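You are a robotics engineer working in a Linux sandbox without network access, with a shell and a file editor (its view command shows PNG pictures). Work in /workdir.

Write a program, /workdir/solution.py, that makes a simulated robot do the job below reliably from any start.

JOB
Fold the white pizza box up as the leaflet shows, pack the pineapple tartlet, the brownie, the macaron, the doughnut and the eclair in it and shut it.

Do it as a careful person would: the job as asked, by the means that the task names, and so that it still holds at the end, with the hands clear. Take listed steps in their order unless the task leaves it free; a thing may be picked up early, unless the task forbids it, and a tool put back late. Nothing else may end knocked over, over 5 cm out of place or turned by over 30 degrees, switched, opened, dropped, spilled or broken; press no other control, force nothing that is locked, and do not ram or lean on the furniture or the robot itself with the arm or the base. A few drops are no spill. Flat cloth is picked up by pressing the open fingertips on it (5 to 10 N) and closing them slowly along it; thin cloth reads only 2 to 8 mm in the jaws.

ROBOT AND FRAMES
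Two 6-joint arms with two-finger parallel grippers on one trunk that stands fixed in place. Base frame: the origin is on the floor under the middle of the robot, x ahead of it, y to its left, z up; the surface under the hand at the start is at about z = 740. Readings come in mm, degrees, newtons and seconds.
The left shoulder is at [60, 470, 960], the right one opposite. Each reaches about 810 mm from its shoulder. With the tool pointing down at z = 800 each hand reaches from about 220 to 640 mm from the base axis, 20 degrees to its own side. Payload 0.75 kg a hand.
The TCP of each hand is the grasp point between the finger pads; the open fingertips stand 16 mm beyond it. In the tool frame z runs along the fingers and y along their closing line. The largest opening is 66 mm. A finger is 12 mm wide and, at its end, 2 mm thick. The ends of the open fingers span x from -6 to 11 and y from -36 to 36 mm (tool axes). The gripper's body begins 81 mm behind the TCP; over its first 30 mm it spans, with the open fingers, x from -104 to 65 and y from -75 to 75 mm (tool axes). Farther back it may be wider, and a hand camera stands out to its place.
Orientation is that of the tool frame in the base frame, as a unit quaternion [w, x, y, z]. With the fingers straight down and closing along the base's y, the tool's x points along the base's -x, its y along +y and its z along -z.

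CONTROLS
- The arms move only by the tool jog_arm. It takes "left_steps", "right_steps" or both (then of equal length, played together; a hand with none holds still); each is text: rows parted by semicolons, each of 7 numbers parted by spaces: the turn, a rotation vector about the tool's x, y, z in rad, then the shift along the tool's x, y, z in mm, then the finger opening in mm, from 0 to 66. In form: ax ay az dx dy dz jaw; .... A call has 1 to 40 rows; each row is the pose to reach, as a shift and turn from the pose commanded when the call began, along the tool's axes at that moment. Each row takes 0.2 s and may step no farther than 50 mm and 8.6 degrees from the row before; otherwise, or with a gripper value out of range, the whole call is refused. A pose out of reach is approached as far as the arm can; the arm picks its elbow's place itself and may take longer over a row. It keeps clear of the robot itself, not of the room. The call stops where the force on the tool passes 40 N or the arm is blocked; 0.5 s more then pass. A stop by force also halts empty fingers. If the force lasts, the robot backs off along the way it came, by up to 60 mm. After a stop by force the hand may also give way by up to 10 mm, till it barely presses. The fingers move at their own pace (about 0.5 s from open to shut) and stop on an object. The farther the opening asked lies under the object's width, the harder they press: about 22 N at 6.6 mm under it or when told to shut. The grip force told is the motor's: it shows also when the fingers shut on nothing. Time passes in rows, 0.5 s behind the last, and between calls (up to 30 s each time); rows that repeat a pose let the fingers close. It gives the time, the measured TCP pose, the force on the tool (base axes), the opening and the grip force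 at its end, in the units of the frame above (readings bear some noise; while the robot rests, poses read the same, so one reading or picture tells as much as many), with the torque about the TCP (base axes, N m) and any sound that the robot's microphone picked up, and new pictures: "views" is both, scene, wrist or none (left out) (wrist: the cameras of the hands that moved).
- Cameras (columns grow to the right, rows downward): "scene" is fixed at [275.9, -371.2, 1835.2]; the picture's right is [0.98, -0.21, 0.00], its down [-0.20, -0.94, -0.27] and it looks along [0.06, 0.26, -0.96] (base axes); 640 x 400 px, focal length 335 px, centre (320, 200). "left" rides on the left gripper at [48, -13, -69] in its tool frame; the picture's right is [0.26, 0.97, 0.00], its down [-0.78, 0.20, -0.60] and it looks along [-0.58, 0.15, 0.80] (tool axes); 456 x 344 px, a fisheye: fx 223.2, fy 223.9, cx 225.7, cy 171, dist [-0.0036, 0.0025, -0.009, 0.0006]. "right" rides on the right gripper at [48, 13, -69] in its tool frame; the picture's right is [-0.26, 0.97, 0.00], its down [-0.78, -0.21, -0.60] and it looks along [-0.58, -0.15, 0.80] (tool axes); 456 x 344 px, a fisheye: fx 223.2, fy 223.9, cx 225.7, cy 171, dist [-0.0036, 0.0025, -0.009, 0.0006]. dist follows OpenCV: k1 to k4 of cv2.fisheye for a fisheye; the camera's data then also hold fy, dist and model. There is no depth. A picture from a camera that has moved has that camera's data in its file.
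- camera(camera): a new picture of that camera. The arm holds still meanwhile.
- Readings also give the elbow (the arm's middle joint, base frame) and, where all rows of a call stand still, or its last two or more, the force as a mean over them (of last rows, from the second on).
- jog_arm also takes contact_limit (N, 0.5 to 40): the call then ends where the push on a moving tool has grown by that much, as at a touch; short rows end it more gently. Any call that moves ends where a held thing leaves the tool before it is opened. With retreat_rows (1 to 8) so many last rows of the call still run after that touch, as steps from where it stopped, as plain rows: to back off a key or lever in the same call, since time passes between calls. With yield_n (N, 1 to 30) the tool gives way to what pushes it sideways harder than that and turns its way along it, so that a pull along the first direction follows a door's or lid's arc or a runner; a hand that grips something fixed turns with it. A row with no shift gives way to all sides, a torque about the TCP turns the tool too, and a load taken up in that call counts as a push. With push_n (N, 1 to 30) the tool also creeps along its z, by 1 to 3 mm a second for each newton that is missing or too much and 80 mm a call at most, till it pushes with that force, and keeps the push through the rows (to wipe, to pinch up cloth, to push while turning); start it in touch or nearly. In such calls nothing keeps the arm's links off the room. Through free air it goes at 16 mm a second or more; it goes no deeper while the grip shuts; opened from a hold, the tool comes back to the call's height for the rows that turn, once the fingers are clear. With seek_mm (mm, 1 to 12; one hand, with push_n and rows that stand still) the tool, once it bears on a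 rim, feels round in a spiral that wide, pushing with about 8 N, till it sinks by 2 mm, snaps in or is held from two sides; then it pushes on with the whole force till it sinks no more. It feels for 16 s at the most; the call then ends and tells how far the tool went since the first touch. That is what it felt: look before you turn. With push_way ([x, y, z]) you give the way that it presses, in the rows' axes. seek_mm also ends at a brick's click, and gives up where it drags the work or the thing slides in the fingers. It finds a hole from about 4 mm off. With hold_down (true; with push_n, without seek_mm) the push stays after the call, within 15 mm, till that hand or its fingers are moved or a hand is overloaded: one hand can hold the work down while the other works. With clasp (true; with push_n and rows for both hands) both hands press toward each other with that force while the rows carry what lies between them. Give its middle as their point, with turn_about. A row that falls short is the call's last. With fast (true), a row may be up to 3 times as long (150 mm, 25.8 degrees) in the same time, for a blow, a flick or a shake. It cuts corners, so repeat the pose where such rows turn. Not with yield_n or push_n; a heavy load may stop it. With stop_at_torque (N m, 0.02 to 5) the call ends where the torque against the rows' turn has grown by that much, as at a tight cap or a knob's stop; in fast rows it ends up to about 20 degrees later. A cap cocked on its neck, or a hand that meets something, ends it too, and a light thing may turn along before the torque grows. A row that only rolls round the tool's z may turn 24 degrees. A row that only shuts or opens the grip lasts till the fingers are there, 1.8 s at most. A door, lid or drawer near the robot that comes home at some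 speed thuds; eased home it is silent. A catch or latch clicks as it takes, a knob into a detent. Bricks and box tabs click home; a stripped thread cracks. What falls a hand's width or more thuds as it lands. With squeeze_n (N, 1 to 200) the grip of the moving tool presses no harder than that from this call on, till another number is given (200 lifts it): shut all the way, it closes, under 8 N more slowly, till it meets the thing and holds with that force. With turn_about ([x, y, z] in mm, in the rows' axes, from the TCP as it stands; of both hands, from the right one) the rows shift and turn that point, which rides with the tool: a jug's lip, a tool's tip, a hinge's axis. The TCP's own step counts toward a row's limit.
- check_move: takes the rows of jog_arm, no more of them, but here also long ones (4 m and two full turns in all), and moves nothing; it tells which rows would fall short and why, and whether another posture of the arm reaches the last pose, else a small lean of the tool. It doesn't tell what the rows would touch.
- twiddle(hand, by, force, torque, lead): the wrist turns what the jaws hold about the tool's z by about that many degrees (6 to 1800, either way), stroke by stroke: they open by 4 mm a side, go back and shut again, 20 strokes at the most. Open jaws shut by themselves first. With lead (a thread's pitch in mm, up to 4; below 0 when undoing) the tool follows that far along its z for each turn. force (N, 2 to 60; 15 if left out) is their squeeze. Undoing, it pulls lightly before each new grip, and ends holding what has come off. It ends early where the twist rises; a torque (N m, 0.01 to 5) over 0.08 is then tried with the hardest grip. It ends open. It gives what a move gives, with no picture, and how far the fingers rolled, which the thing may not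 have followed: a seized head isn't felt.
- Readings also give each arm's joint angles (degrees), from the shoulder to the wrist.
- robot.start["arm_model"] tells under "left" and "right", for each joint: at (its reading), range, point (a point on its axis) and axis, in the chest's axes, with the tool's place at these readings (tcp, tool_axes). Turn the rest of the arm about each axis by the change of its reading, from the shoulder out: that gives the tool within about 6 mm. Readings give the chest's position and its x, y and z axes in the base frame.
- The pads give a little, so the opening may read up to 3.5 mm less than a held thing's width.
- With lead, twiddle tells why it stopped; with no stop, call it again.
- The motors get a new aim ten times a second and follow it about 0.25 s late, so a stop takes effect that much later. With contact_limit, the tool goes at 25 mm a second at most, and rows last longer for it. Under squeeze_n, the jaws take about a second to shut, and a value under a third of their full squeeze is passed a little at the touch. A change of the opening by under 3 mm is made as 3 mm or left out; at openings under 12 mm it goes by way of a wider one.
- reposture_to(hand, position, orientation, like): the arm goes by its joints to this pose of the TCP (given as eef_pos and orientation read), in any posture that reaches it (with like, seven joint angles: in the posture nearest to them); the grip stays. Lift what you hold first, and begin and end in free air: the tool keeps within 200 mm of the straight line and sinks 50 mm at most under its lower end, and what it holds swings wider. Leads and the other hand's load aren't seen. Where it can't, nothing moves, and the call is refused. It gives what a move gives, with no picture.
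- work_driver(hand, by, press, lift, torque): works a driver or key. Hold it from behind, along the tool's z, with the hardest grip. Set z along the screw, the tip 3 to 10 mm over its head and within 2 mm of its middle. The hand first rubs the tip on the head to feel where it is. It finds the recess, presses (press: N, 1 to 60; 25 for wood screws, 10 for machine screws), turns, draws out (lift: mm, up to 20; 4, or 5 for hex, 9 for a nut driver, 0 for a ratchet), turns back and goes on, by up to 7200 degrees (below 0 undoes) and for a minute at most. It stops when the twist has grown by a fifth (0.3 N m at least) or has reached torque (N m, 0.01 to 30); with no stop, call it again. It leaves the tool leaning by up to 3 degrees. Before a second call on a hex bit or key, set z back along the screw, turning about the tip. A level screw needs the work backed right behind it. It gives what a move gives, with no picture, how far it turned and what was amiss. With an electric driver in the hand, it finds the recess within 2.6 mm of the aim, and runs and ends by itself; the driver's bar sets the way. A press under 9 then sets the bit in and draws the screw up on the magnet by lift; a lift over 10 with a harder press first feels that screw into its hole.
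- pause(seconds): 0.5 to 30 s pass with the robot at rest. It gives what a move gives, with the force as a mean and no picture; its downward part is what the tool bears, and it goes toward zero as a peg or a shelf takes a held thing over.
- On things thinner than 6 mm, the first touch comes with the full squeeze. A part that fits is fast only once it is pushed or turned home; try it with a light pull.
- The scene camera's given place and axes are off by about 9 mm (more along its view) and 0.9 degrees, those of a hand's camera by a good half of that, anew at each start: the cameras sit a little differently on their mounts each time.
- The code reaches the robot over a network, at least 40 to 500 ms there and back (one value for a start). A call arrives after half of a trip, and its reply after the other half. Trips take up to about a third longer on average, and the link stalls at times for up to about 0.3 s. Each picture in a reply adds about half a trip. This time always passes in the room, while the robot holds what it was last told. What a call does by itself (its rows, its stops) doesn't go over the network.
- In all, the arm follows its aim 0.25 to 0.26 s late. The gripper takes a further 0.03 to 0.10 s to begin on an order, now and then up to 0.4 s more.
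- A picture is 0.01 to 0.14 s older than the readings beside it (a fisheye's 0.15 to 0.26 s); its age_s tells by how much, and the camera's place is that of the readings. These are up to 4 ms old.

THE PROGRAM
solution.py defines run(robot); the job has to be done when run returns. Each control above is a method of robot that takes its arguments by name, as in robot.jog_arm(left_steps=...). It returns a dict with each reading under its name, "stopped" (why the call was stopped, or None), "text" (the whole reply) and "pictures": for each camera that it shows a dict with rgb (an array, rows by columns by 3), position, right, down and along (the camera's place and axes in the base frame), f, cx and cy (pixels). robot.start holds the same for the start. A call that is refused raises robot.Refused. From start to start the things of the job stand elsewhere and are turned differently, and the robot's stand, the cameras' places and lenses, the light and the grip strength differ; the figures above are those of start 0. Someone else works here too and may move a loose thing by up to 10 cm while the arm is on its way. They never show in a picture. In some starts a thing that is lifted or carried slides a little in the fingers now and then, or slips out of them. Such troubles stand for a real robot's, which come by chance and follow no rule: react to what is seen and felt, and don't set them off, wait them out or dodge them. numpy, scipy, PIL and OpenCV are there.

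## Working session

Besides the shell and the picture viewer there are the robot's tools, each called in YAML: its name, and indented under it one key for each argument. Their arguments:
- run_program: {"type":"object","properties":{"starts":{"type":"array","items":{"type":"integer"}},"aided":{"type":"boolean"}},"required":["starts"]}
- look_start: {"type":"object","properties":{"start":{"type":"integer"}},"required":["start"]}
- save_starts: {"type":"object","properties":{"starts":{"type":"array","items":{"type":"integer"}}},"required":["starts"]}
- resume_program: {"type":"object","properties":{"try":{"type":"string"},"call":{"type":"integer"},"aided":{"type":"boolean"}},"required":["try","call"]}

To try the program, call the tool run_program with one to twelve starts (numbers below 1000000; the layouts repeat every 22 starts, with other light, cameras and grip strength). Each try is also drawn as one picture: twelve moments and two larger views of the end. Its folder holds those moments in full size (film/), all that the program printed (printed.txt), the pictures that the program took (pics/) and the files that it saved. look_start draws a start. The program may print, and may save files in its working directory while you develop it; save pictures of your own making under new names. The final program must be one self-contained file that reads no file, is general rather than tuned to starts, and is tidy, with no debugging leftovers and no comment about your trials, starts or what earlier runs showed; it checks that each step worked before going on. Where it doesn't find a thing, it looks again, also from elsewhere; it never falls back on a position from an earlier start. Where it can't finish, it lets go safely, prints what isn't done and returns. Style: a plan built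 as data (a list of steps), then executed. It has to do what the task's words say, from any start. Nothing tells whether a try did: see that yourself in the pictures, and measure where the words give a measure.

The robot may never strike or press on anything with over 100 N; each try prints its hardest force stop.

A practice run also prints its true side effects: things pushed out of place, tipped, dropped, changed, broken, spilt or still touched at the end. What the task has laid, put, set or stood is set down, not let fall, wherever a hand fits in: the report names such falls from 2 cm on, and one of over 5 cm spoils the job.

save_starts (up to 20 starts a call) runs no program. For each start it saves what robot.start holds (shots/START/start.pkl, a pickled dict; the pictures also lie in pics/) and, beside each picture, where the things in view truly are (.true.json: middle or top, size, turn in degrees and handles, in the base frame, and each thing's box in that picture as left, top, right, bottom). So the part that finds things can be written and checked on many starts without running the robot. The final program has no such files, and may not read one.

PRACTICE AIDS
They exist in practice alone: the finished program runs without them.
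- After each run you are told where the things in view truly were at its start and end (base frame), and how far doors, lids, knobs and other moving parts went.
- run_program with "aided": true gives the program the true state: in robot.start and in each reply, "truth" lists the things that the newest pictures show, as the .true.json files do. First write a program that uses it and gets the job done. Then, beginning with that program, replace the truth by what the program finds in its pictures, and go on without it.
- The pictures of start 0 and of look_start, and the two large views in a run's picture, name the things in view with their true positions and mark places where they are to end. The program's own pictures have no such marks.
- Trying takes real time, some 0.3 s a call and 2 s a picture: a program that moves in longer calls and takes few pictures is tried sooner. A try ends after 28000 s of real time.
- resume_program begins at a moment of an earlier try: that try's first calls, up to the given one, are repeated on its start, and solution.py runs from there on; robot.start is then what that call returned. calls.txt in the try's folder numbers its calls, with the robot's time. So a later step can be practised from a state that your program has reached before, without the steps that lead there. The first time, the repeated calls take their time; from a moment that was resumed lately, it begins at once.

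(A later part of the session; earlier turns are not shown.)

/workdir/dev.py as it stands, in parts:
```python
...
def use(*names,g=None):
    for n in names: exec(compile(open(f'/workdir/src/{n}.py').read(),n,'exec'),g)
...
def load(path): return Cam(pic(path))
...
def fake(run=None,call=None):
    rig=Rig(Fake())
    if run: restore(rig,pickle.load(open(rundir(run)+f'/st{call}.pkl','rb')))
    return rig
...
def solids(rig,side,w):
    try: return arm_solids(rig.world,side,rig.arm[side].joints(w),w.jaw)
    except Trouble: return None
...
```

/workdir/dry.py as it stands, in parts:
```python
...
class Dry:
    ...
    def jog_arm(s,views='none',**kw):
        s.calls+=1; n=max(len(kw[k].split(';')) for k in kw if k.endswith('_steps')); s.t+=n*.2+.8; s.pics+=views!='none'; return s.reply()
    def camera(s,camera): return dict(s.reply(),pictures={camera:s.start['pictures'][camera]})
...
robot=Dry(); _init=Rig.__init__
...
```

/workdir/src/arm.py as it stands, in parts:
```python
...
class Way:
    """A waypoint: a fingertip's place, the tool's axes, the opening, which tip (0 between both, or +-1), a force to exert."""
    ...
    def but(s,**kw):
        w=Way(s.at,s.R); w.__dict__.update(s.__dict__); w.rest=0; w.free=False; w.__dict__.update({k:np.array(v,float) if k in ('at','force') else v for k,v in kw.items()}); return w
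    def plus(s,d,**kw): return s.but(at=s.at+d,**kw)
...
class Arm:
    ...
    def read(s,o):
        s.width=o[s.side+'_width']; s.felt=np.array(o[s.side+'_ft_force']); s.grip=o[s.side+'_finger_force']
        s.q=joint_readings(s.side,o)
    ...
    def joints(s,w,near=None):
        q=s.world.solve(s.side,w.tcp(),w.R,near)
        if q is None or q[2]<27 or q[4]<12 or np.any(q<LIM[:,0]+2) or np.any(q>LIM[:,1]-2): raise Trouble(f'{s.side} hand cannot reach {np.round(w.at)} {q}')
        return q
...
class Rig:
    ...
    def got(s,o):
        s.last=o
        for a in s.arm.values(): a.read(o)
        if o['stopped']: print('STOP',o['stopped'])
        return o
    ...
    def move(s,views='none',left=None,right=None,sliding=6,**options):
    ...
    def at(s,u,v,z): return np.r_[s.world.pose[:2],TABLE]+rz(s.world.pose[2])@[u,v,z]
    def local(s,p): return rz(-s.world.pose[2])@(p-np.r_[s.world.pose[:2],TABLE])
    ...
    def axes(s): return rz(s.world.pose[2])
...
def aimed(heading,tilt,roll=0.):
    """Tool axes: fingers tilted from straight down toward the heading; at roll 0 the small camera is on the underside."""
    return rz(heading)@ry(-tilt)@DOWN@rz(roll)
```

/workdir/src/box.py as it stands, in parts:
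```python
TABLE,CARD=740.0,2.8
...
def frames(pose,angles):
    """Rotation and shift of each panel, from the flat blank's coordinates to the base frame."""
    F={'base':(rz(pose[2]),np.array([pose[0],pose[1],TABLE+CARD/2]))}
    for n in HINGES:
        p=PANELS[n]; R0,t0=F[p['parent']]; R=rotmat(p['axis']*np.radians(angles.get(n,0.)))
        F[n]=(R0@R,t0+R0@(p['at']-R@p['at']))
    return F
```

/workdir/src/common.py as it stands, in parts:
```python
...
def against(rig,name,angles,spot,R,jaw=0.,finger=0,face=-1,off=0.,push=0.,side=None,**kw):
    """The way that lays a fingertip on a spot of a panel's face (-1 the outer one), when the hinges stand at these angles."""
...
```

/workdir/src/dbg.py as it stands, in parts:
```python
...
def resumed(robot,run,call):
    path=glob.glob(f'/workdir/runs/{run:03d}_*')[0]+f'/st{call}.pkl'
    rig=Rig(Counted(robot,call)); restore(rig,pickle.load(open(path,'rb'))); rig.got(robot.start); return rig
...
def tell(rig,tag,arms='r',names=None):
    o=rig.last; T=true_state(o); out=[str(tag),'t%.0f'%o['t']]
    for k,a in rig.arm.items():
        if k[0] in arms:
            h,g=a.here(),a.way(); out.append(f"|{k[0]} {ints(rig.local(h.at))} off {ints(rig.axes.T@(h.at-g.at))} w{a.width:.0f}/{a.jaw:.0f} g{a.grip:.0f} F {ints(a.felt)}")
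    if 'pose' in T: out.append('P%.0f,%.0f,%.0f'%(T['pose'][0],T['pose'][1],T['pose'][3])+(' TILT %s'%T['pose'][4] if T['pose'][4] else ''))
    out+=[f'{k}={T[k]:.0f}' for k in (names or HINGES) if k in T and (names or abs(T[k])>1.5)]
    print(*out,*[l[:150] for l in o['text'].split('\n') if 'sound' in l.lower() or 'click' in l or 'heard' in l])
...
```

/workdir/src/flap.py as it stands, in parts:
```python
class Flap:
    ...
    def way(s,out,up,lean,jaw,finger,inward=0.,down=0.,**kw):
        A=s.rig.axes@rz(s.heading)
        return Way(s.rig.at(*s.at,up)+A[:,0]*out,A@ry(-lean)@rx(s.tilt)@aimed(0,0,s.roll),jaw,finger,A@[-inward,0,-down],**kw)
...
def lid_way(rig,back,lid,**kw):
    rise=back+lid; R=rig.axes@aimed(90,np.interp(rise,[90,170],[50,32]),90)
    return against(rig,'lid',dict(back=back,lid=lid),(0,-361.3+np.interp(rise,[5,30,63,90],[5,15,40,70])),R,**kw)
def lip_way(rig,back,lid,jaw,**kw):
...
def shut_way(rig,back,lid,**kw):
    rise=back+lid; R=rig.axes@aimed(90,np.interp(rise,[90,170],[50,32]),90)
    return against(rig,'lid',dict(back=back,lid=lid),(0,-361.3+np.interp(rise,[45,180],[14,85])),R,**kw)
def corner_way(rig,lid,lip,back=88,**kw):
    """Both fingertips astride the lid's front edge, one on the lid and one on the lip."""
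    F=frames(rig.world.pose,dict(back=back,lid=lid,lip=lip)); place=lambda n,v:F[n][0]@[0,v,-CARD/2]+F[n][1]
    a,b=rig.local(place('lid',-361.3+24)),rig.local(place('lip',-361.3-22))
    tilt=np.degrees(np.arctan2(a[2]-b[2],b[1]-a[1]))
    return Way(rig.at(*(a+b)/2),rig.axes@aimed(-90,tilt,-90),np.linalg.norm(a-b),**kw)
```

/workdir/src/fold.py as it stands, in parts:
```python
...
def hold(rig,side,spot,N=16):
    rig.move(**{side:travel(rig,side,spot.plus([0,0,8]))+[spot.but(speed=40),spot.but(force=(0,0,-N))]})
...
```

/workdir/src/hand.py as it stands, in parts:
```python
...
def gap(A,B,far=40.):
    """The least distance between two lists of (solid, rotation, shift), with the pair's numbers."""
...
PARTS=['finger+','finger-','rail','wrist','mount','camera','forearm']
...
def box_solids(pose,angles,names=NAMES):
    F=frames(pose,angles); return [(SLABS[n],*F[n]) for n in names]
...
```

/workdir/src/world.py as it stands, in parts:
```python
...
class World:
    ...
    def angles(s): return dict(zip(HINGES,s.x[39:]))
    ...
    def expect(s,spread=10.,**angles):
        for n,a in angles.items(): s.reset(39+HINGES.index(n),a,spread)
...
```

```bash
cd /workdir && cat dev.py; tail -30 runs/057_start10/printed.txt; ls runs/057_start10 runs/057_start10/film
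```

```text
import sys,json,pickle,glob,os
import numpy as np, cv2
from PIL import Image, ImageDraw
np.set_printoptions(precision=2,suppress=True,linewidth=170)
def use(*names,g=None):
    for n in names: exec(compile(open(f'/workdir/src/{n}.py').read(),n,'exec'),g)
use('kin','cam',g=globals())
def pic(path):
    d=json.load(open(path.replace('.png','')+'.json')); d['rgb']=np.array(Image.open(path.replace('.png','')+'.png').convert('RGB')); return d
def load(path): return Cam(pic(path))
def sheet(ims,cols,out='/workdir/v/a.png',scale=1.0):
    ims=[cv2.resize(i,None,fx=scale,fy=scale,interpolation=cv2.INTER_CUBIC if scale>1 else cv2.INTER_AREA) if scale!=1 else i for i in ims]
    h=max(i.shape[0] for i in ims); w=max(i.shape[1] for i in ims)
    W=np.zeros((h*((len(ims)+cols-1)//cols),w*cols,3),np.uint8)
    for k,i in enumerate(ims): W[h*(k//cols):h*(k//cols)+i.shape[0],w*(k%cols):w*(k%cols)+i.shape[1]]=i
    Image.fromarray(W).save(out)
def rundir(n): return glob.glob(f'/workdir/runs/{int(n):03d}_*')[0]
def truth(i):
    T={}
    for c in ['scene','left','right']:
        for t in json.load(open(f'/workdir/shots/{i}/pics/000_{c}.true.json'))['things']: T[t['name'].replace('white pizza ','')]=t
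    return T
def rectify(cam,c,yaw,z=742.5,ur=(-180,180),vr=(-440,250),s=2.):
    v,u=np.meshgrid(np.arange(vr[1],vr[0],-1/s),np.arange(ur[1],ur[0],-1/s))
    P=np.stack([u,v,0*u],-1)@rz(yaw).T+[c[0],c[1],z]
    uv=cam.project(P).astype(np.float32)
    return cv2.remap(cam.rgb,uv[...,0],uv[...,1],cv2.INTER_CUBIC)
use('box',g=globals())
def draw(cam,pose,angles={},scale=2,names=None,col=(255,0,0)):
    im=cv2.resize(cam.rgb,None,fx=scale,fy=scale,interpolation=cv2.INTER_CUBIC)
    F=frames(pose,angles)
    for n,p in PANELS.items():
        if names and n not in names: continue
        R,t=F[n]; poly=p['poly']
        for a,b in zip(poly,np.roll(poly,-1,0)):
            P=np.linspace(a,b,max(2,int(np.linalg.norm(a-b)/5)))@R.T+t
            ok=((P-cam.p)@cam.R[:,2])>5
            for x,y in (cam.project(P[ok])+.5)*scale-.5:
                if abs(x)<5000 and abs(y)<5000: cv2.circle(im,(int(round(x)),int(round(y))),1,col,-1)
    return im
use('fit','world','arm','hand','dbg',g=globals()); np.set_printoptions(precision=2)
def drawm(fit,j=0,scale=2):
    cam=fit['cams'][j]; m=fit['marks']
    im=cv2.resize(cam.rgb,None,fx=scale,fy=scale,interpolation=cv2.INTER_CUBIC)
    for uv,n,w,s,ms,c in zip(m['uv'],m['nrm'],m['weight'],m['seen'],m['miss'],m['cam']):
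        x,y=((uv+n*(s-ms if w>.05 else 0))+.5)*scale-.5
        if c==j: cv2.circle(im,(int(round(x)),int(round(y))),2,(0,200,0) if w>.5 else (255,0,0),-1)
    return im
def show(run,sel=None,cols=3,scale=1.0,crop=None,pat='*'):
    fs=sorted(glob.glob(rundir(run)+f'/pics/{pat}.png')); fs=[f for f in fs if not os.path.basename(f).startswith('000')]
    if sel is not None: fs=[fs[i] for i in sel] if not isinstance(sel,slice) else fs[sel]
    ims=[]
    for f in fs:
        im=np.array(Image.open(f).convert('RGB'))
        if crop: im=im[crop[1]:crop[3],crop[0]:crop[2]]
        im=cv2.resize(im,None,fx=scale,fy=scale,interpolation=cv2.INTER_CUBIC); cv2.putText(im,os.path.basename(f)[:-4],(4,16),0,.55,(255,255,0),2); ims.append(im)
    sheet(ims,cols)
class Fake:
    def __init__(s,start=0): s.start=pickle.load(open(f'/workdir/shots/{start}/start.pkl','rb'))
def fake(run=None,call=None):
    rig=Rig(Fake())
    if run: restore(rig,pickle.load(open(rundir(run)+f'/st{call}.pkl','rb')))
    return rig
def canon(pose=(390,-100,0)):
    rig=Rig(Fake()); rig.world.x[36:39]=pose; return rig
def solids(rig,side,w):
    try: return arm_solids(rig.world,side,rig.arm[side].joints(w),w.jaw)
    except Trouble: return None
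def audit(rig,frames_,skip={},far=40):
    """frames_: list of (ways dict, angles). skip: side -> (parts, panels) allowed to touch. Worst gaps."""
    worst={}
    def note(k,d,what):
        if what is not None and (k not in worst or d<worst[k][0]): worst[k]=(round(float(d)),)+what
    for n,(ways,ang) in enumerate(frames_):
        S={k:solids(rig,k,w) for k,w in ways.items()}
        for k,v in S.items():
            if v is None: note(k+' reach',-99,(n,)); continue
            q=rig.arm[k].joints(ways[k]); note(k+' q3',q[2],(n,)); note(k+' q5',min(q[4],126-q[4]),(n,))
            d,i,j=gap(v,PLATFORM,far); note(k+' platform',d,i is not None and (PARTS[i],n) or None)
            note(k+' table',min((s.points@R.T+t)[:,2].min() for s,R,t in v[2:])-TABLE,(n,))
            names=[x for x in NAMES if x not in skip.get(k,())]
            d,i,j=gap(v[:2],box_solids(rig.world.pose,ang,names),far); note(k+' fingers',d,i is not None and (PARTS[i],names[j],n) or None)
            d,i,j=gap(v[2:],box_solids(rig.world.pose,ang),far); note(k+' body',d,i is not None and (PARTS[i+2],NAMES[j],n) or None)
        if len(S)==2 and all(v is not None for v in S.values()):
            d,i,j=gap(S['left'],S['right'],far); note('hands',d,i is not None and (PARTS[i],PARTS[j],n) or None)
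    return worst
seen [417.1  16.1  -3.2] top=83~2(87.6) inner=96~2(91.6) back=84~6(50.3) lid=54~6(31.7) (13, 0.17) [414.0, 48.0, 741.0, -2.0, 0]
CORRECT pose [417.1  16.1  -3.2] [419.   46.   -2.3]
CORRECT back 84 50.3
CORRECT lid 54 31.7
saved 229 
astride t684 |l 1,63,150 off 1,0,1 w40/40 g0 F 12,-14,0 P414,49,-2 back=50 lid=32 wingN=91 wingF=94 bearN=91 bearF=91
(68, 95) t686 |l 0,72,122 off 0,1,1 w35/33 g0 F 12,-8,-2 |r -1,-140,40 off 2,-1,0 w0/0 g26 F -5,-6,4 P414,49,-2 back=50 lid=32 wingN=91 wingF=94 bearN=91 bearF=91
(74, 118) t687 |l -1,74,100 off -1,2,-1 w26/26 g0 F 2,-1,4 |r -1,-140,40 off 2,-1,0 w0/0 g26 F -6,-4,4 P415,49,-2 back=50 lid=32 wingN=91 wingF=94 bearN=91 bearF=91
(83, 118) t689 |l 0,79,74 off 0,1,1 w26/26 g0 F 3,-3,3 |r -1,-140,39 off 2,-1,-1 w0/0 g26 F -4,-4,4 P415,49,-2 back=50 lid=32 wingN=91 wingF=94 bearN=91 bearF=91
in t691 |l 0,123,114 off 0,0,1 w26/26 g0 F 10,-5,-6 P415,49,-2 back=50 lid=32 wingN=91 wingF=94 bearN=91 bearF=91
pressed t695 |l -3,73,46 off -3,3,-7 w0/0 g26 F 2,-1,5 P415,50,-2 back=50 lid=32 bearN=91 bearF=91
end t698 P415,50,-2 back=44 lid=30 lip=70 wingN=91 wingF=94 bearN=91
Traceback (most recent call last):
  File "solution.py", line 840, in run
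    rig.got(robot.pause(seconds=20)); rig.got(robot.camera(camera='scene')); tell(rig,'later','',N)
                                      ~~~~~~~^^^^^^^^^^^^^^^^^^^^^^^^^^^^^^
  File "solution.py", line 534, in _logged
    _got(s,o)
    ~~~~^^^^^
  File "solution.py", line 412, in got
    for a in s.arm.values(): a.read(o)
                             ~~~~~~^^^
  File "solution.py", line 364, in read
    s.width=o[s.side+'_width']; s.felt=np.array(o[s.side+'_ft_force']); s.grip=o[s.side+'_finger_force']
            ~^^^^^^^^^^^^^^^^^
KeyError: 'left_width'
runs/057_start10:
calls.txt
film
film.png
log.txt
pics
printed.txt
see168.pkl
see172.pkl
see176.pkl
see179.pkl
see185.pkl
see224.pkl
see229.pkl
solution.py
st179.pkl
st189.pkl
st224.pkl
st229.pkl

runs/057_start10/film:
00_346s.png
01_365s.png
02_409s.png
03_435s.png
04_461s.png
05_517s.png
06_548s.png
07_612s.png
08_648s.png
09_684s.png
10_719s.png
11_719s.png
```

View /workdir/runs/057_start10/film.png

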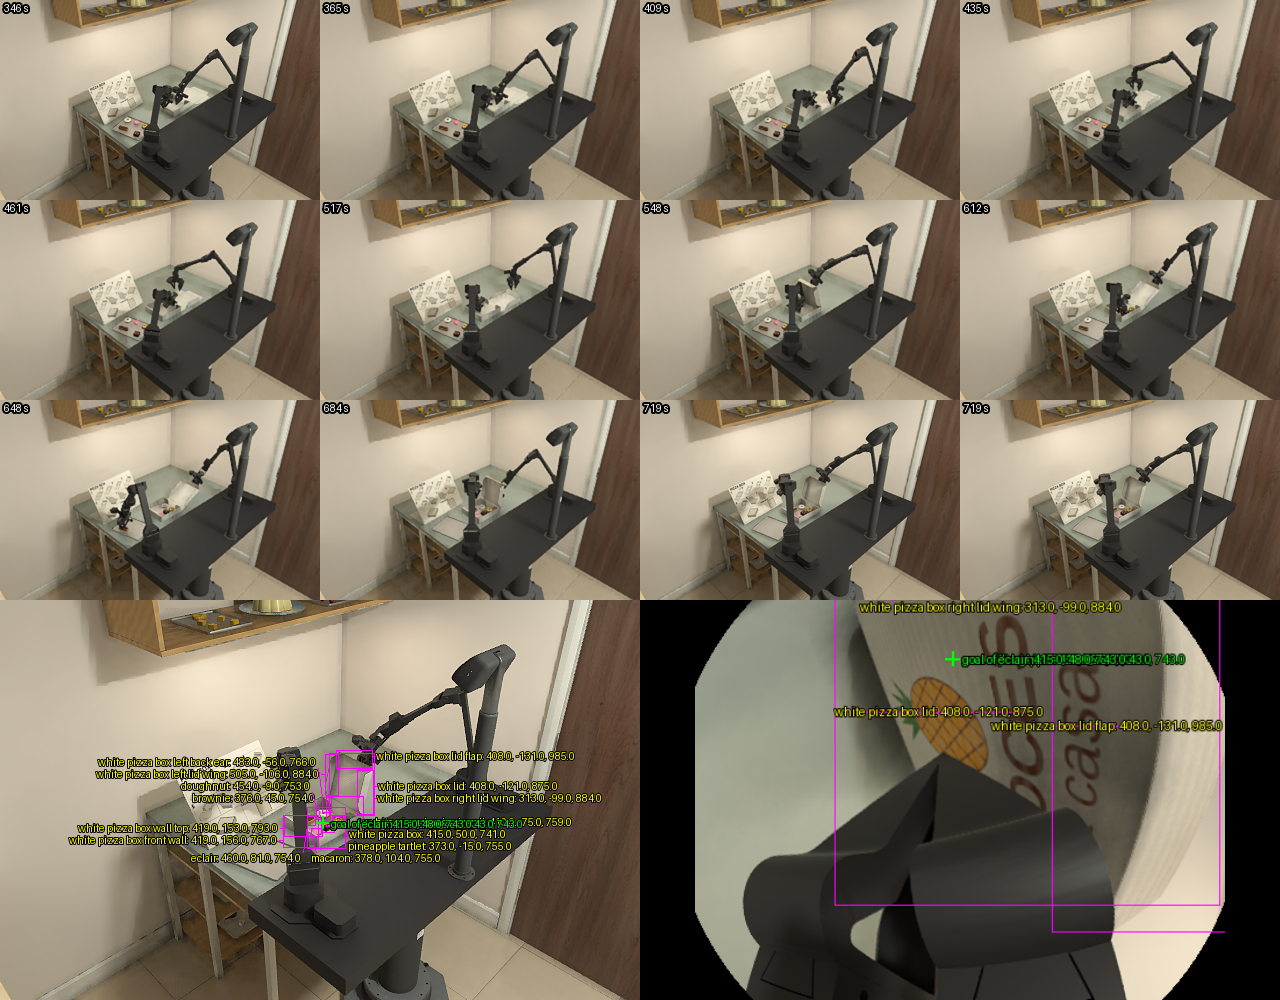

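```bash
cd /workdir && cat runs/056_start10/printed.txt | cut -c1-200; echo; grep -v "^seen\|CORRECT" runs/057_start10/printed.txt | tail -32 | head -14| cut -c1-200; python - <<'EOF'
import json
T=json.load(open('/workdir/shots/0/pics/000_scene.true.json'))
for k,v in T.items():
    if k!='things': print(k,v)
for t in T['things']: print(t)
EOF
```

```text
pinched t541 |r -97,-290,26 off -1,0,-2 w2/3 g14 F -4,-2,5 P412,19,-3 lid=-0 lip=103 wingN=91 bearN=92 bearF=91
lifted t545 |r -98,-144,181 off -2,-3,0 w2/3 g13 F -12,-18,-1 P412,19,-3 back=61 lid=10 lip=103 wingN=92 bearF=91
seen [417.8  11.5  -3.3] lid=-2~3(?) wingN=96~1(91.0) (193, 0.68) [412.0, 19.0, 741.0, -3.0, 0]
free t550 P412,19,-3 back=11 lip=103 wingN=91 bearN=92 bearF=91
saved 186 
under t557 |r 0,-354,23 off 0,0,0 w0/0 g26 F 5,-1,3 P412,19,-3 lid=1 lip=103 wingF=94 bearN=92 bearF=91
47 t561 |r 0,-240,176 off 0,-3,-1 w0/0 g26 F 0,-2,-7 P412,19,-3 lid=10 lip=103 wingN=91 wingF=94 bearF=91
91 t564 |r 0,-74,180 off 0,-2,-2 w0/0 g26 F -10,-10,1 P412,19,-3 back=90 lid=14 lip=103 wingN=91 wingF=94
rest t567 P412,19,-3 lid=3 lip=103 wingN=91 wingF=94 bearF=91
saved 190 
{'pose': [412.0, 19.0, 741.0, -3.0, 0], 'lip': 103.4, 'front': 89.5, 'top': 82.8, 'sideF': 91.3, 'lid': 2.8, 'sideN': 91.3, 'wingF': 93.9, 'wingN': 91.0, 'bearF': 91.2}
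top t576 |l -2,105,52 off -2,2,-2 w0/0 g25 F 1,-1,18 P411,21,-3 lid=3 lip=103 wingN=91 wingF=94 bearF=91 top=88
40 t581 |r 1,-13,162 off 1,-3,2 w0/0 g26 F -9,-10,2 P411,21,-3 back=90 lid=38 lip=103 wingN=91 wingF=94
away t584 |l 2,151,74 off 2,1,4 w0/0 g26 F 8,-6,-5 P412,23,-3 back=90 lid=38 lip=103 wingN=91 wingF=94 bearF=91
55 t586 |r 1,5,132 off 1,-2,2 w0/0 g26 F -10,-11,4 P412,23,-3 back=90 lid=52 lip=103 wingN=91 wingF=94
70 t587 |r 0,13,99 off 0,-2,3 w0/0 g26 F -11,-11,4 P411,23,-3 back=90 lid=68 lip=103 wingN=91 wingF=94
80 t588 |r -1,13,76 off -1,-3,2 w0/0 g26 F -9,-10,5 P411,21,-3 back=90 lid=78 lip=103 wingN=91 wingF=94
90 t589 |r -1,12,57 off -1,-1,4 w0/0 g26 F 3,4,5 P411,20,-3 back=90 lid=88 lip=103 wingN=91 wingF=94
held t592 |r -1,8,50 off -1,-4,-5 w0/0 g26 F 2,2,10 P410,17,-3 back=90 lid=92 lip=103 wingN=91 wingF=94
free t596 |r -1,7,121 off -1,-2,0 w0/0 g26 F 13,13,-4 P411,21,-3 back=84 lid=66 lip=103 wingN=91 wingF=94
saved 201 
held t630 |r 0,10,50 off 0,-2,-5 w0/0 g25 F -1,-1,10 P411,17,-3 back=88 lid=94 lip=103 wingN=91 wingF=93
free t633 |r -1,8,122 off -1,-1,1 w0/0 g26 F 13,13,-4 P411,19,-3 back=84 lid=67 lip=103 wingN=91 wingF=93
saved 204 
end t637 P407,13,-3 back=84 lid=66 lip=103 wingN=91 wingF=93

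('eclai', '37,45,14', 0)
saved 224 
top t664 |l -1,102,54 off -1,-1,0 w0/0 g26 F 6,-6,19 P412,19,-3 lid=4 lip=70 wingN=91 wingF=94 top=88
35 t670 |r 1,-18,173 off 1,0,2 w0/0 g26 F -11,-11,2 P412,19,-3 lid=36 lip=70 wingN=91 wingF=94
70 t675 |r -1,14,99 off -1,-2,2 w0/0 g25 F -10,-11,3 P412,19,-3 lid=69 lip=70 wingN=91 wingF=94
stop t680 |r 1,-112,40 off 1,-2,0 w0/0 g26 F -10,-7,5 P414,48,-2 back=50 lid=32 wingN=91 wingF=94 bearN=91 bearF=91
saved 229 
astride t684 |l 1,63,150 off 1,0,1 w40/40 g0 F 12,-14,0 P414,49,-2 back=50 lid=32 wingN=91 wingF=94 bearN=91 bearF=91
(68, 95) t686 |l 0,72,122 off 0,1,1 w35/33 g0 F 12,-8,-2 |r -1,-140,40 off 2,-1,0 w0/0 g26 F -5,-6,4 P414,49,-2 back=50 lid=32 wingN=91 wingF=94 bearN=91 bearF=91
(74, 118) t687 |l -1,74,100 off -1,2,-1 w26/26 g0 F 2,-1,4 |r -1,-140,40 off 2,-1,0 w0/0 g26 F -6,-4,4 P415,49,-2 back=50 lid=32 wingN=91 wingF=94 bearN=91 bearF=91
(83, 118) t689 |l 0,79,74 off 0,1,1 w26/26 g0 F 3,-3,3 |r -1,-140,39 off 2,-1,-1 w0/0 g26 F -4,-4,4 P415,49,-2 back=50 lid=32 wingN=91 wingF=94 bearN=91 bearF=91
in t691 |l 0,123,114 off 0,0,1 w26/26 g0 F 10,-5,-6 P415,49,-2 back=50 lid=32 wingN=91 wingF=94 bearN=91 bearF=91
pressed t695 |l -3,73,46 off -3,3,-7 w0/0 g26 F 2,-1,5 P415,50,-2 back=50 lid=32 bearN=91 bearF=91
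end t698 P415,50,-2 back=44 lid=30 lip=70 wingN=91 wingF=94 bearN=91
time_s 0.0
{'name': 'white pizza box', 'centre': [472.0, -190.0, 741.0], 'size': [203.0, 213.0, 3.0], 'yaw': 179.0, 'tilt': 0, 'foot_top_z': [740.0, 743.0], 'box': [328, 188, 403, 263]}
{'name': 'pineapple tartlet', 'centre': [375.0, 373.0, 756.0], 'size': [49.0, 49.0, 25.0], 'yaw': 167.0, 'tilt': 0, 'foot_top_z': [744.0, 769.0], 'box': [294, 76, 308, 89]}
{'name': 'white pizza box inside', 'top': [472.0, -192.0, 743.0], 'size': [176.0, 176.0], 'yaw': 179.0}
{'name': 'brownie', 'centre': [474.0, 351.0, 755.0], 'size': [40.0, 40.0, 22.0], 'yaw': 179.0, 'tilt': 0, 'foot_top_z': [744.0, 766.0], 'box': [322, 76, 335, 90]}
{'name': 'macaron', 'centre': [351.0, 295.0, 756.0], 'size': [42.0, 42.0, 24.0], 'yaw': 167.0, 'tilt': 0, 'foot_top_z': [744.0, 768.0], 'box': [293, 96, 305, 108]}
{'name': 'doughnut', 'centre': [342.0, 216.0, 754.0], 'size': [56.0, 56.0, 21.0], 'yaw': 167.0, 'tilt': 0, 'foot_top_z': [744.0, 765.0], 'box': [294, 114, 309, 126]}
{'name': 'eclair', 'centre': [446.0, 231.0, 755.0], 'size': [28.0, 80.0, 22.0], 'yaw': 175.0, 'tilt': 0, 'foot_top_z': [744.0, 766.0], 'box': [323, 102, 333, 123]}
{'name': 'white pizza box right front ear', 'centre': [348.0, -55.0, 741.0], 'handles': [[353.0, -33.0, 741.0]], 'moves': 'turns', 'axis': [1.0, -0.02, 0.0], 'pivot': [347.0, -85.0, 741.0], 'now': -0.0, 'shut_open': [90.0, 0.0], 'box': [312, 184, 327, 203]}
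{'name': 'baking tray', 'centre': [406.0, 286.0, 746.0], 'size': [200.0, 250.0, 12.0], 'yaw': 167.0, 'tilt': 0, 'foot_top_z': [740.0, 752.0], 'box': [287, 72, 343, 134]}
{'name': 'white pizza box right side', 'centre': [345.0, -188.0, 741.0], 'moves': 'turns', 'axis': [0.02, 1.0, 0.0], 'pivot': [371.0, -188.0, 741.0], 'now': 0.0, 'shut_open': [90.0, 0.0], 'box': [313, 200, 341, 265]}
{'name': 'white pizza box front wall', 'centre': [475.0, -58.0, 741.0], 'moves': 'turns', 'axis': [1.0, -0.02, 0.0], 'pivot': [475.0, -84.0, 741.0], 'now': -0.0, 'shut_open': [90.0, 0.0], 'box': [324, 174, 386, 199]}
{'name': 'white pizza box wall top', 'centre': [476.0, -29.0, 741.0], 'moves': 'turns', 'axis': [1.0, -0.02, 0.0], 'pivot': [476.0, -33.0, 741.0], 'now': -0.0, 'shut_open': [90.0, 0.0], 'box': [325, 173, 382, 185]}
{'name': 'white pizza box inner wall', 'centre': [476.0, -1.0, 741.0], 'handles': [[476.0, 16.0, 741.0]], 'moves': 'turns', 'axis': [1.0, -0.02, 0.0], 'pivot': [476.0, -26.0, 741.0], 'now': 0.0, 'shut_open': [90.0, 0.0], 'box': [323, 160, 381, 183]}
{'name': 'white pizza box right back ear', 'centre': [343.0, -319.0, 741.0], 'handles': [[347.0, -341.0, 741.0]], 'moves': 'turns', 'axis': [-1.0, 0.02, 0.0], 'pivot': [343.0, -291.0, 741.0], 'now': 0.0, 'shut_open': [90.0, 0.0], 'box': [326, 262, 344, 282]}
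{'name': 'white pizza box left front ear', 'centre': [602.0, -60.0, 741.0], 'handles': [[592.0, -37.0, 741.0]], 'moves': 'turns', 'axis': [1.0, -0.02, 0.0], 'pivot': [602.0, -89.0, 741.0], 'now': -0.0, 'shut_open': [90.0, 0.0], 'box': [383, 171, 401, 189]}
{'name': 'white pizza box back wall', 'centre': [470.0, -322.0, 741.0], 'moves': 'turns', 'axis': [-1.0, 0.02, 0.0], 'pivot': [470.0, -297.0, 741.0], 'now': -0.0, 'shut_open': [90.0, 0.0], 'box': [342, 250, 407, 279]}
```

```bash
cd /workdir && python - <<'EOF'
s=open('src/flap.py').read()
i=s.index('def corner_way')
s=s[:i]+'''def corner_way(rig,lid,lip,back=87,**kw):
    """Both fingertips astride the lid's front edge, one on the lid and one on the lip."""
    F=frames(rig.world.pose,dict(back=back,lid=lid,lip=lip)); place=lambda n,v:F[n][0]@[0,v,-CARD/2]+F[n][1]
    a,b=rig.local(place('lid',-361.3+28)),rig.local(place('lip',-361.3-21))
    R=rig.axes@aimed(-90,np.degrees(np.arctan2(a[2]-b[2],b[1]-a[1])),-90)
    return Way(rig.at(*a),R,np.linalg.norm(a-b),int(np.sign(R[:,1]@rig.axes@(a-b))),**kw)
'''
open('src/flap.py','w').write(s)
EOF
cat > src/e26.py <<'EOF'
def run(robot):
    rig=resumed(robot,57,224); W=rig.world; N=('back','lid','lip','wingN','wingF')
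    top=Way(rig.at(0,103,54),rig.axes@aimed(-90,22,-90),0); hold(rig,'left',top,15); tell(rig,'top','l',N+('top',))
    rig.move(right=[shut_way(rig,22,0,off=8)]+[shut_way(rig,*x) for x in ((35,0),(45,4),(60,8),(75,10),(90,15),(92,25),(92,35))]); tell(rig,35,'r',N)
    rig.move(left=[top,top.plus([0,25,15]),Way(rig.at(0,170,150),rig.axes@aimed(-90,20,-90),45)])
    rig.move(right=[shut_way(rig,91,x,speed=60) for x in (45,55,62)]); tell(rig,62,'r',N)
    W.expect(3,back=90,lid=62); w=corner_way(rig,60,40,90)
    rig.move(left=[w.plus([0,25,35]),w.plus([0,0,10]),w.but(speed=50),corner_way(rig,68,40,speed=50)],views='wrist'); tell(rig,'astride','l',N)
    stop=Way(rig.at(0,-111.5,38),rig.axes@aimed(90,48,90),0)
    rig.move(right=[shut_way(rig,91,62,off=12),stop.plus(rig.axes@[0,-10,70]),stop.plus(rig.axes@[0,-22,10]),stop.but(speed=30,rest=2)],views='wrist'); tell(rig,'stop','r',N)
    push=lambda f:rig.axes@[0,-f,0]
    for part in (((68,70,0),(69,95,2)),((70,112,3),(72,124,3)),((78,124,3),(82,122,3))):
        rig.move(left=[corner_way(rig,a,b,speed=40,force=push(f)) for a,b,f in part]); tell(rig,part[-1],'lr',N)
    w=rig.arm['left'].way().but(force=(0,0,0)); flat=w.but(R=rig.axes@aimed(-90,3,-90),jaw=46)
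    rig.move(left=[w.but(jaw=46,R=rig.axes@aimed(-90,25,-90)),flat]); tell(rig,'in','l',N)
    press=flat.but(at=rig.at(0,68,53.8),speed=40)
    rig.move(left=[press,press.but(force=(0,0,-6),rest=3)]); tell(rig,'pressed','l',N)
    rig.move(left=[press,press.plus([0,0,30],rest=3)]); tell(rig,'up','l',N)
    rig.move(left=[press.plus([0,20,60]),Way(rig.at(0,160,130),rig.axes@aimed(-90,25,-90),66,rest=2)],right=[stop.plus(rig.axes@[0,-30,0]),stop.plus(rig.axes@[0,-60,120])],views='both'); tell(rig,'end','',N)
    rig.got(robot.pause(seconds=20)); rig.move(left=rig.arm['left'].way(),views='both'); tell(rig,'later','',N)
EOF
./build.sh common.py fold.py front.py flap.py pack.py e26.py && python dry.py 12
```

```text
4 run 814 | hands-15 -30 rail/rail 10/11
5 run 816 | hands-15 -29 rail/rail 0/17
9 run 821 | left body 9 camera/lip 5/6
10 run 823 | left body -7 camera/lid 2/11
11 run 824 | left body -6 camera/lip 0/10
12 run 825 | left body 12 camera/lid 0/13
time 41 calls 14 pics 4
```

```bash
cd /workdir && python - <<'EOF'
from dev import *
use('common','fold','front','flap','pack',g=globals())
rig=fake(57,224); W=rig.world; print(W.pose,{k:round(v) for k,v in W.angles.items()})
L=Way(rig.at(0,170,150),rig.axes@aimed(-90,20,-90),45); R=shut_way(rig,92,35)
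print(rig.local(R.at))
for k,w in (('left',L),('right',R)):
    S=solids(rig,k,w); print(k,rig.arm[k].joints(w),[ (PARTS[i],rig.local(s.middle@Rr.T+t).round()) for i,(s,Rr,t) in enumerate(S)])
print(gap(solids(rig,'left',L),solids(rig,'right',R)))
EOF
```

```text
[417.08  16.14  -3.23] {'front': 90, 'top': 83, 'inner': 96, 'back': 27, 'lid': 1, 'lip': 70, 'sideN': 93, 'fearN': 90, 'bearN': 91, 'wingN': 91, 'sideF': 92, 'fearF': 90, 'bearF': 91, 'wingF': 93}
[  0.   -18.16 170.57]
left [29.25 19.88 95.59 21.28 58.95 15.4 ] [('finger+', array([  3., 221., 186.])), ('finger-', array([  3., 154., 211.])), ('rail', array([  3., 208., 255.])), ('wrist', array([  3., 233., 323.])), ('mount', array([ 74., 216., 276.])), ('camera', array([-44., 203., 240.])), ('forearm', array([-118.,  303.,  417.]))]
right [41.95 30.04 83.07 45.58 43.93 21.24] [('finger+', array([  3., -42., 218.])), ('finger-', array([  3., -62., 200.])), ('rail', array([  3., -93., 254.])), ('wrist', array([   3., -141.,  308.])), ('mount', array([  74., -107.,  270.])), ('camera', array([-43., -82., 242.])), ('forearm', array([ -93., -260.,  390.]))]
(40.0, None, None)
```

```bash
cd /workdir && sed -n '812,816p' solution.py | cut -c1-150; python - <<'EOF'
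from dev import *
use('common','fold','front','flap','pack',g=globals())
rig=fake(57,224); W=rig.world
L=Way(rig.at(0,170,150),rig.axes@aimed(-90,20,-90),45)
for x in (35,45,55,62):
    R=shut_way(rig,91,x); print(x,gap(solids(rig,'left',L),solids(rig,'right',R),200), gap(solids(rig,'left',corner_way(rig,60,40,90)),solids(rig,'right',R),200))
w=corner_way(rig,60,40,90); print(rig.local(w.at),w.jaw,rig.axes.T@w.R)
for x in ((60,40),(68,40),(68,70),(70,112),(72,124),(82,122)):
    w=corner_way(rig,*x); print(x,rig.local(w.at),w.jaw,np.degrees(np.arccos(-w.R[2,2])))
EOF
```

```text
    rig.move(right=[shut_way(rig,91,x,speed=60) for x in (45,55,62)]); tell(rig,62,'r',N)
    W.expect(3,back=90,lid=62); w=corner_way(rig,60,40,90)
    rig.move(left=[w.plus([0,25,35]),w.plus([0,0,10]),w.but(speed=50),corner_way(rig,68,40,speed=50)],views='wrist'); tell(rig,'astride','l',N)
    stop=Way(rig.at(0,-111.5,38),rig.axes@aimed(90,48,90),0)
    rig.move(right=[shut_way(rig,91,62,off=12),stop.plus(rig.axes@[0,-10,70]),stop.plus(rig.axes@[0,-22,10]),stop.but(speed=30,rest=2)],views='wrist')
35 (np.float64(113.98525721705273), 1, 1) (np.float64(8.313363321439084), 2, 0)
45 (np.float64(110.84661567219904), 1, 2) (np.float64(-0.8997004812639311), 2, 0)
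55 (np.float64(98.39142443275239), 1, 2) (np.float64(-11.198982501921549), 2, 2)
62 (np.float64(91.77226837576434), 1, 2) (np.float64(-14.946826576199925), 2, 2)
[ -0.    44.77 141.51] 47.063529733115914 [[-1.    0.   -0.  ]
 [-0.    0.97  0.22]
 [ 0.    0.22 -0.97]]
(60, 40) [  0.    37.23 149.24] 47.06352973311593 15.91591829204635
(68, 40) [ -0.    49.28 127.91] 47.06352973311594 7.9159182920461655
(68, 70) [ -0.    49.28 127.91] 41.93710525490498 4.506119287183172
(70, 112) [  0.    51.82 122.33] 30.283010564269258 21.951825548401118
(72, 124) [  0.    54.16 116.67] 26.215360700447356 27.36334935532313
(82, 122) [ 0.   62.83 87.31] 26.910303371946515 36.84953580584002
```

```bash
cd /workdir && python - <<'EOF'
s=open('src/flap.py').read()
s=s.replace('''    rise=back+lid; R=rig.axes@aimed(90,np.interp(rise,[90,170],[50,32]),90)
    return against(rig,'lid',dict(back=back,lid=lid),(0,-361.3+np.interp(rise,[45,180],[14,85])),R,**kw)''','''    rise=back+lid; R=rig.axes@aimed(90,48,90)
    return against(rig,'lid',dict(back=back,lid=lid),(0,-361.3+np.interp(rise,[45,105,155],[14,60,130])),R,**kw)''')
open('src/flap.py','w').write(s)
s=open('src/e26.py').read()
s=s.replace("w=corner_way(rig,60,40,90)","w=corner_way(rig,60,50,90)").replace("corner_way(rig,68,40,speed=50)","corner_way(rig,68,50,speed=50)")
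open('src/e26.py','w').write(s)
EOF
python - <<'EOF'
from dev import *
use('common','fold','front','flap','pack',g=globals())
rig=fake(57,224); W=rig.world
for x in ((60,50,90),(68,50),(68,70),(70,112),(72,124),(82,122)):
    w=corner_way(rig,*x); print(x,rig.local(w.at),w.jaw,np.degrees(np.arcsin(-(rig.axes.T@w.R)[1,2])),gap(solids(rig,'left',w),solids(rig,'right',shut_way(rig,91,62)),200),gap(solids(rig,'left',w)[2:],box_solids(W.pose,dict(W.angles,back=88,lid=x[0],lip=max(70,x[1]))),200))
EOF
./build.sh common.py fold.py front.py flap.py pack.py e26.py && python dry.py 12
```

```text
(60, 50, 90) [ -0.    44.77 141.51] 45.68828951883976 -8.712512890543971 (np.float64(40.89944643078623), 2, 2) (np.float64(42.56941353326361), 3, 10)
(68, 50) [ -0.    49.28 127.91] 45.68828951883987 -3.7125128905437137 (np.float64(43.093904867632745), 2, 2) (np.float64(49.71157575369841), 3, 6)
(68, 70) [ -0.    49.28 127.91] 41.93710525490498 4.50611928718318 (np.float64(56.68055533224114), 2, 2) (np.float64(46.5708682636575), 3, 10)
(70, 112) [  0.    51.82 122.33] 30.283010564269258 21.95182554840113 (np.float64(77.20915777941073), 2, 2) (np.float64(36.18086444898444), 3, 10)
(72, 124) [  0.    54.16 116.67] 26.215360700447356 27.36334935532314 (np.float64(77.80866176372865), 1, 1) (np.float64(40.40962631242799), 3, 5)
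(82, 122) [ 0.   62.83 87.31] 26.910303371946515 36.84953580584003 (np.float64(70.74430192109739), 1, 1) (np.float64(40.61827500729744), 3, 5)
9 run 821 | left body 9 camera/lip 5/6
10 run 823 | left body -7 camera/lid 2/11
11 run 824 | left body -6 camera/lip 0/10
12 run 825 | left body 12 camera/lid 0/13
time 40 calls 14 pics 4
```

resume_program:
  try: "057_start10"
  call: 224
  aided: true

```text
start 10: the program ran to its end; ended at 718 s after 15 calls; force stops 0; side effects: none; picture: runs/058_start10/film.png
truly, at the start (base frame, mm): white pizza box middle [426.0, -47.0, 741.0], turned 176.0 degrees; pineapple tartlet middle [353.0, 271.0, 756.0], turned -76.0 degrees; white pizza box inside top [426.0, -49.0, 743.0], turned 176.0 degrees; brownie middle [329.0, 370.0, 755.0], turned -64.0 degrees; macaron middle [433.0, 284.0, 756.0], turned -76.0 degrees; doughnut middle [508.0, 310.0, 754.0], turned -76.0 degrees; eclair middle [449.0, 397.0, 755.0], turned -68.0 degrees; white pizza box right side middle [299.0, -37.0, 741.0], turned to 0.0 degrees (shut 90.0, open 0.0); white pizza box right front ear middle [310.0, 95.0, 741.0], turned to -0.0 degrees (shut 90.0, open 0.0); white pizza box front wall middle [436.0, 85.0, 741.0], turned to -0.0 degrees (shut 90.0, open 0.0); white pizza box wall top middle [439.0, 113.0, 741.0], turned to -0.0 degrees (shut 90.0, open 0.0); white pizza box right back ear middle [289.0, -169.0, 741.0], turned to 0.0 degrees (shut 90.0, open 0.0); white pizza box inner wall middle [441.0, 142.0, 741.0], turned to 0.0 degrees (shut 90.0, open 0.0); baking tray middle [417.0, 338.0, 746.0], turned -76.0 degrees; white pizza box back wall middle [416.0, -179.0, 741.0], turned to -0.0 degrees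 (shut 90.0, open 0.0); white pizza box left side middle [553.0, -57.0, 741.0], turned to 0.0 degrees (shut 90.0, open 0.0)
truly, at the end (base frame, mm): white pizza box wall top middle [418.0, 120.0, 793.0], turned to 84.0 degrees (shut 90.0, open 0.0); white pizza box front wall middle [418.0, 124.0, 767.0], turned to 89.5 degrees (shut 90.0, open 0.0); white pizza box inner wall middle [418.0, 117.0, 768.0], turned to 95.2 degrees (shut 90.0, open 0.0); white pizza box back wall middle [407.0, -90.0, 767.0], turned to 88.9 degrees (shut 90.0, open 0.0); white pizza box lid middle [412.0, 11.0, 789.0], turned to 93.0 degrees (shut 90.0, open 0.0); baking tray middle [417.0, 338.0, 746.0], turned -76.0 degrees; white pizza box left side middle [514.0, 12.0, 767.0], turned to 91.3 degrees (shut 90.0, open 0.0); white pizza box right lid wing middle [316.0, 19.0, 769.0], turned to 91.3 degrees (shut 90.0, open 0.0); white pizza box right side middle [312.0, 22.0, 767.0], turned to 91.3 degrees (shut 90.0, open 0.0); leaflet middle [708.0, 260.0, 873.0], turned -86.0 degrees
truly, parts that move: white pizza box right side turns from 90 (shut) to 0 (open) degrees: 0 at the start, 0 to 91.4 on the way, 91.3 at the end; white pizza box right front ear turns from 90 (shut) to 0 (open) degrees: -0 at the start, -0 to -0 on the way, -0 at the end; white pizza box front wall turns from 90 (shut) to 0 (open) degrees: -0 at the start, -0 to 89.5 on the way, 89.5 at the end; white pizza box wall top turns from 90 (shut) to 0 (open) degrees: -0 at the start, -0 to 84 on the way, 84 at the end; white pizza box right back ear turns from 90 (shut) to 0 (open) degrees: 0 at the start, 0 to 91.8 on the way, 90.4 at the end; white pizza box inner wall turns from 90 (shut) to 0 (open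) degrees: 0 at the start, 0 to 96.4 on the way, 95.2 at the end; white pizza box back wall turns from 90 (shut) to 0 (open) degrees: -0 at the start, -0 to 90.5 on the way, 88.9 at the end; white pizza box left side turns from 90 (shut) to 0 (open) degrees: 0 at the start, 0 to 91.4 on the way, 91.3 at the end
top t664 |l -1,102,54 off -1,-1,0 w0/0 g25 F 2,-3,17 P412,19,-3 lid=4 lip=70 wingN=91 wingF=94 top=83
35 t670 |r 1,-37,147 off 1,1,3 w0/0 g25 F -9,-8,4 P412,19,-3 back=90 lid=36 lip=70 wingN=91 wingF=94
62 t675 |r 0,-39,93 off 0,0,4 w0/0 g26 F 2,2,6 P412,20,-3 back=90 lid=59 lip=70 wingN=91 wingF=94
astride t677 |l -2,47,131 off -2,-2,3 w45/46 g0 F 13,-16,0 P413,20,-3 back=90 lid=62 lip=70 wingN=91 wingF=94
stop t681 |r 0,-113,39 off 0,-2,1 w0/0 g27 F -8,-7,6 P413,20,-3 back=90 lid=62 lip=70 wingN=91 wingF=94
(69, 95, 2) t683 |l 0,51,129 off 0,0,4 w36/36 g0 F 11,-9,0 |r 0,-113,39 off 0,-1,1 w0/0 g26 F -7,-6,5 P413,16,-3 back=88 lid=68 lip=83 wingN=91 wingF=94
(72, 124, 3) t684 |l 1,56,120 off 1,2,3 w24/26 g1 F 11,-5,-1 |r 1,-114,38 off 1,-2,0 w0/0 g25 F -7,-8,5 P413,16,-3 back=87 lid=71 lip=114 wingN=91 wingF=94
(82, 122, 3) t685 |l 0,64,88 off 0,1,1 w28/27 g1 F 2,1,5 |r 1,-114,38 off 1,-2,0 w0/0 g25 F -7,-7,5 P413,16,-3 back=87 lid=82 lip=110 wingN=91 wingF=94
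in t687 |l -1,65,89 off -1,2,2 w46/46 g0 F -11,11,2 P413,17,-3 back=87 lid=81 lip=92 wingN=91 wingF=94
pressed t690 |l -2,71,48 off -2,3,-6 w46/46 g1 F 2,-3,5 P413,17,-3 back=89 lid=93 lip=87 wingN=91 wingF=94
up t693 |l 0,69,86 off 0,1,2 w46/46 g0 F -1,1,-7 P413,17,-3 back=89 lid=93 lip=87 wingN=91 wingF=94
end t696 back=89 lid=93 wingN=91
later t718 back=89 lid=93 wingN=91
```

View /workdir/runs/058_start10/film.png

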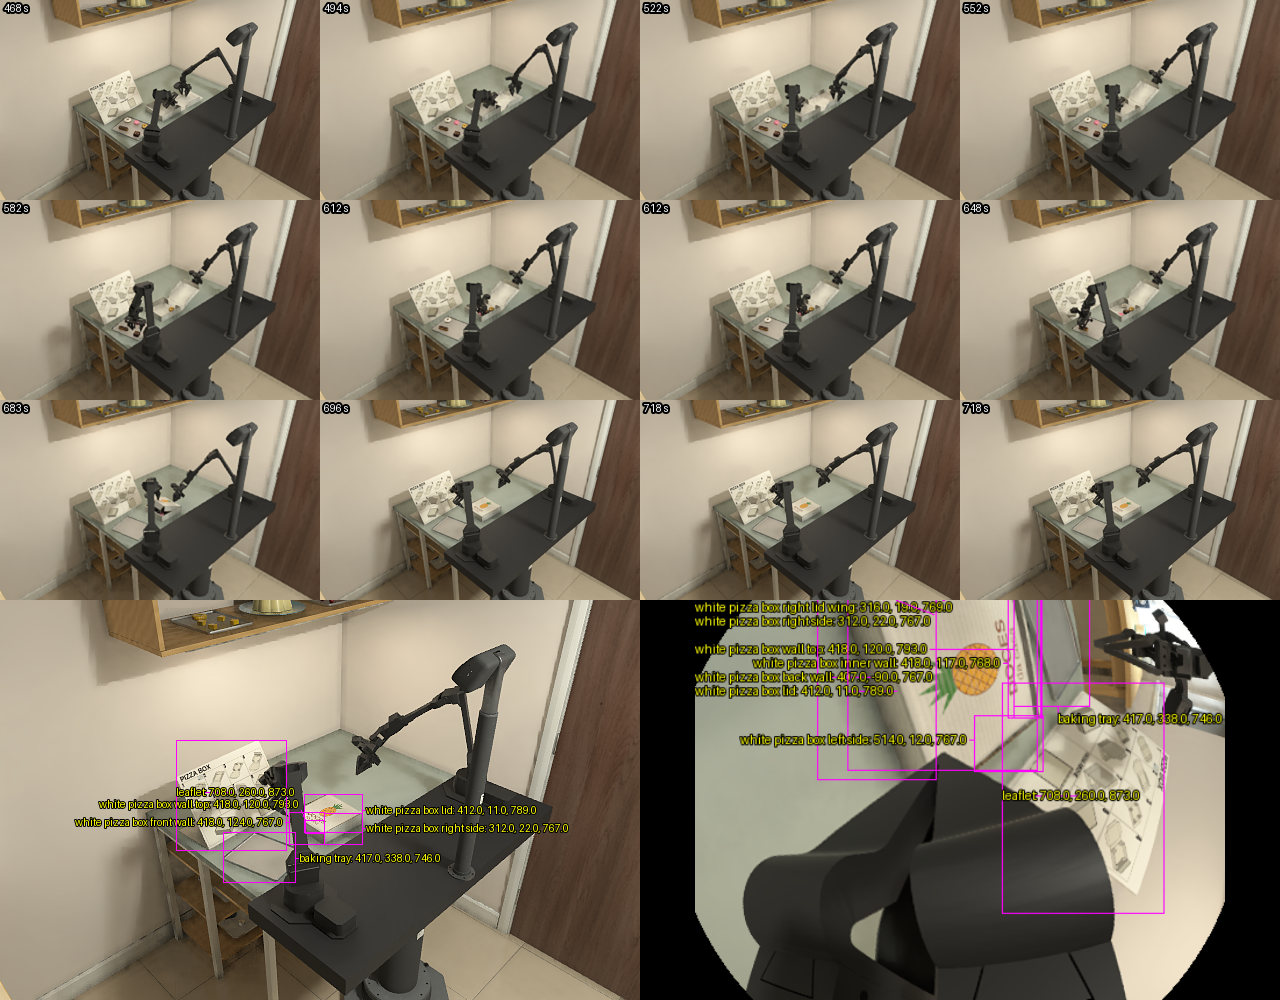

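```bash
cd /workdir; ls runs/058_start10/pics | tail -8
```

```text
296_right.json
296_right.png
296_scene.json
296_scene.png
298_left.json
298_left.png
298_scene.json
298_scene.png
```

```bash
cd /workdir && cp solution.py /tmp/sol_e26.py && cat > solution.py <<'EOF'
import time,os
def run(robot):
    t=time.time(); print('start',time.strftime('%H:%M:%S'))
    for k in range(4):
        rows='; '.join('0 0 0 %d 0 0 66'%((i%2)*10) for i in range(40))
        robot.jog_arm(left_steps=rows,right_steps=rows)
    print('moved',round(time.time()-t,1))
    t=time.time(); robot.pause(seconds=30); print('paused',round(time.time()-t,1))
    t=time.time(); robot.camera(camera='left'); print('left',round(time.time()-t,1))
    t=time.time(); robot.camera(camera='scene'); print('scene',round(time.time()-t,1))
    print('end',time.strftime('%H:%M:%S'))
EOF
```

```text
(no output)
```

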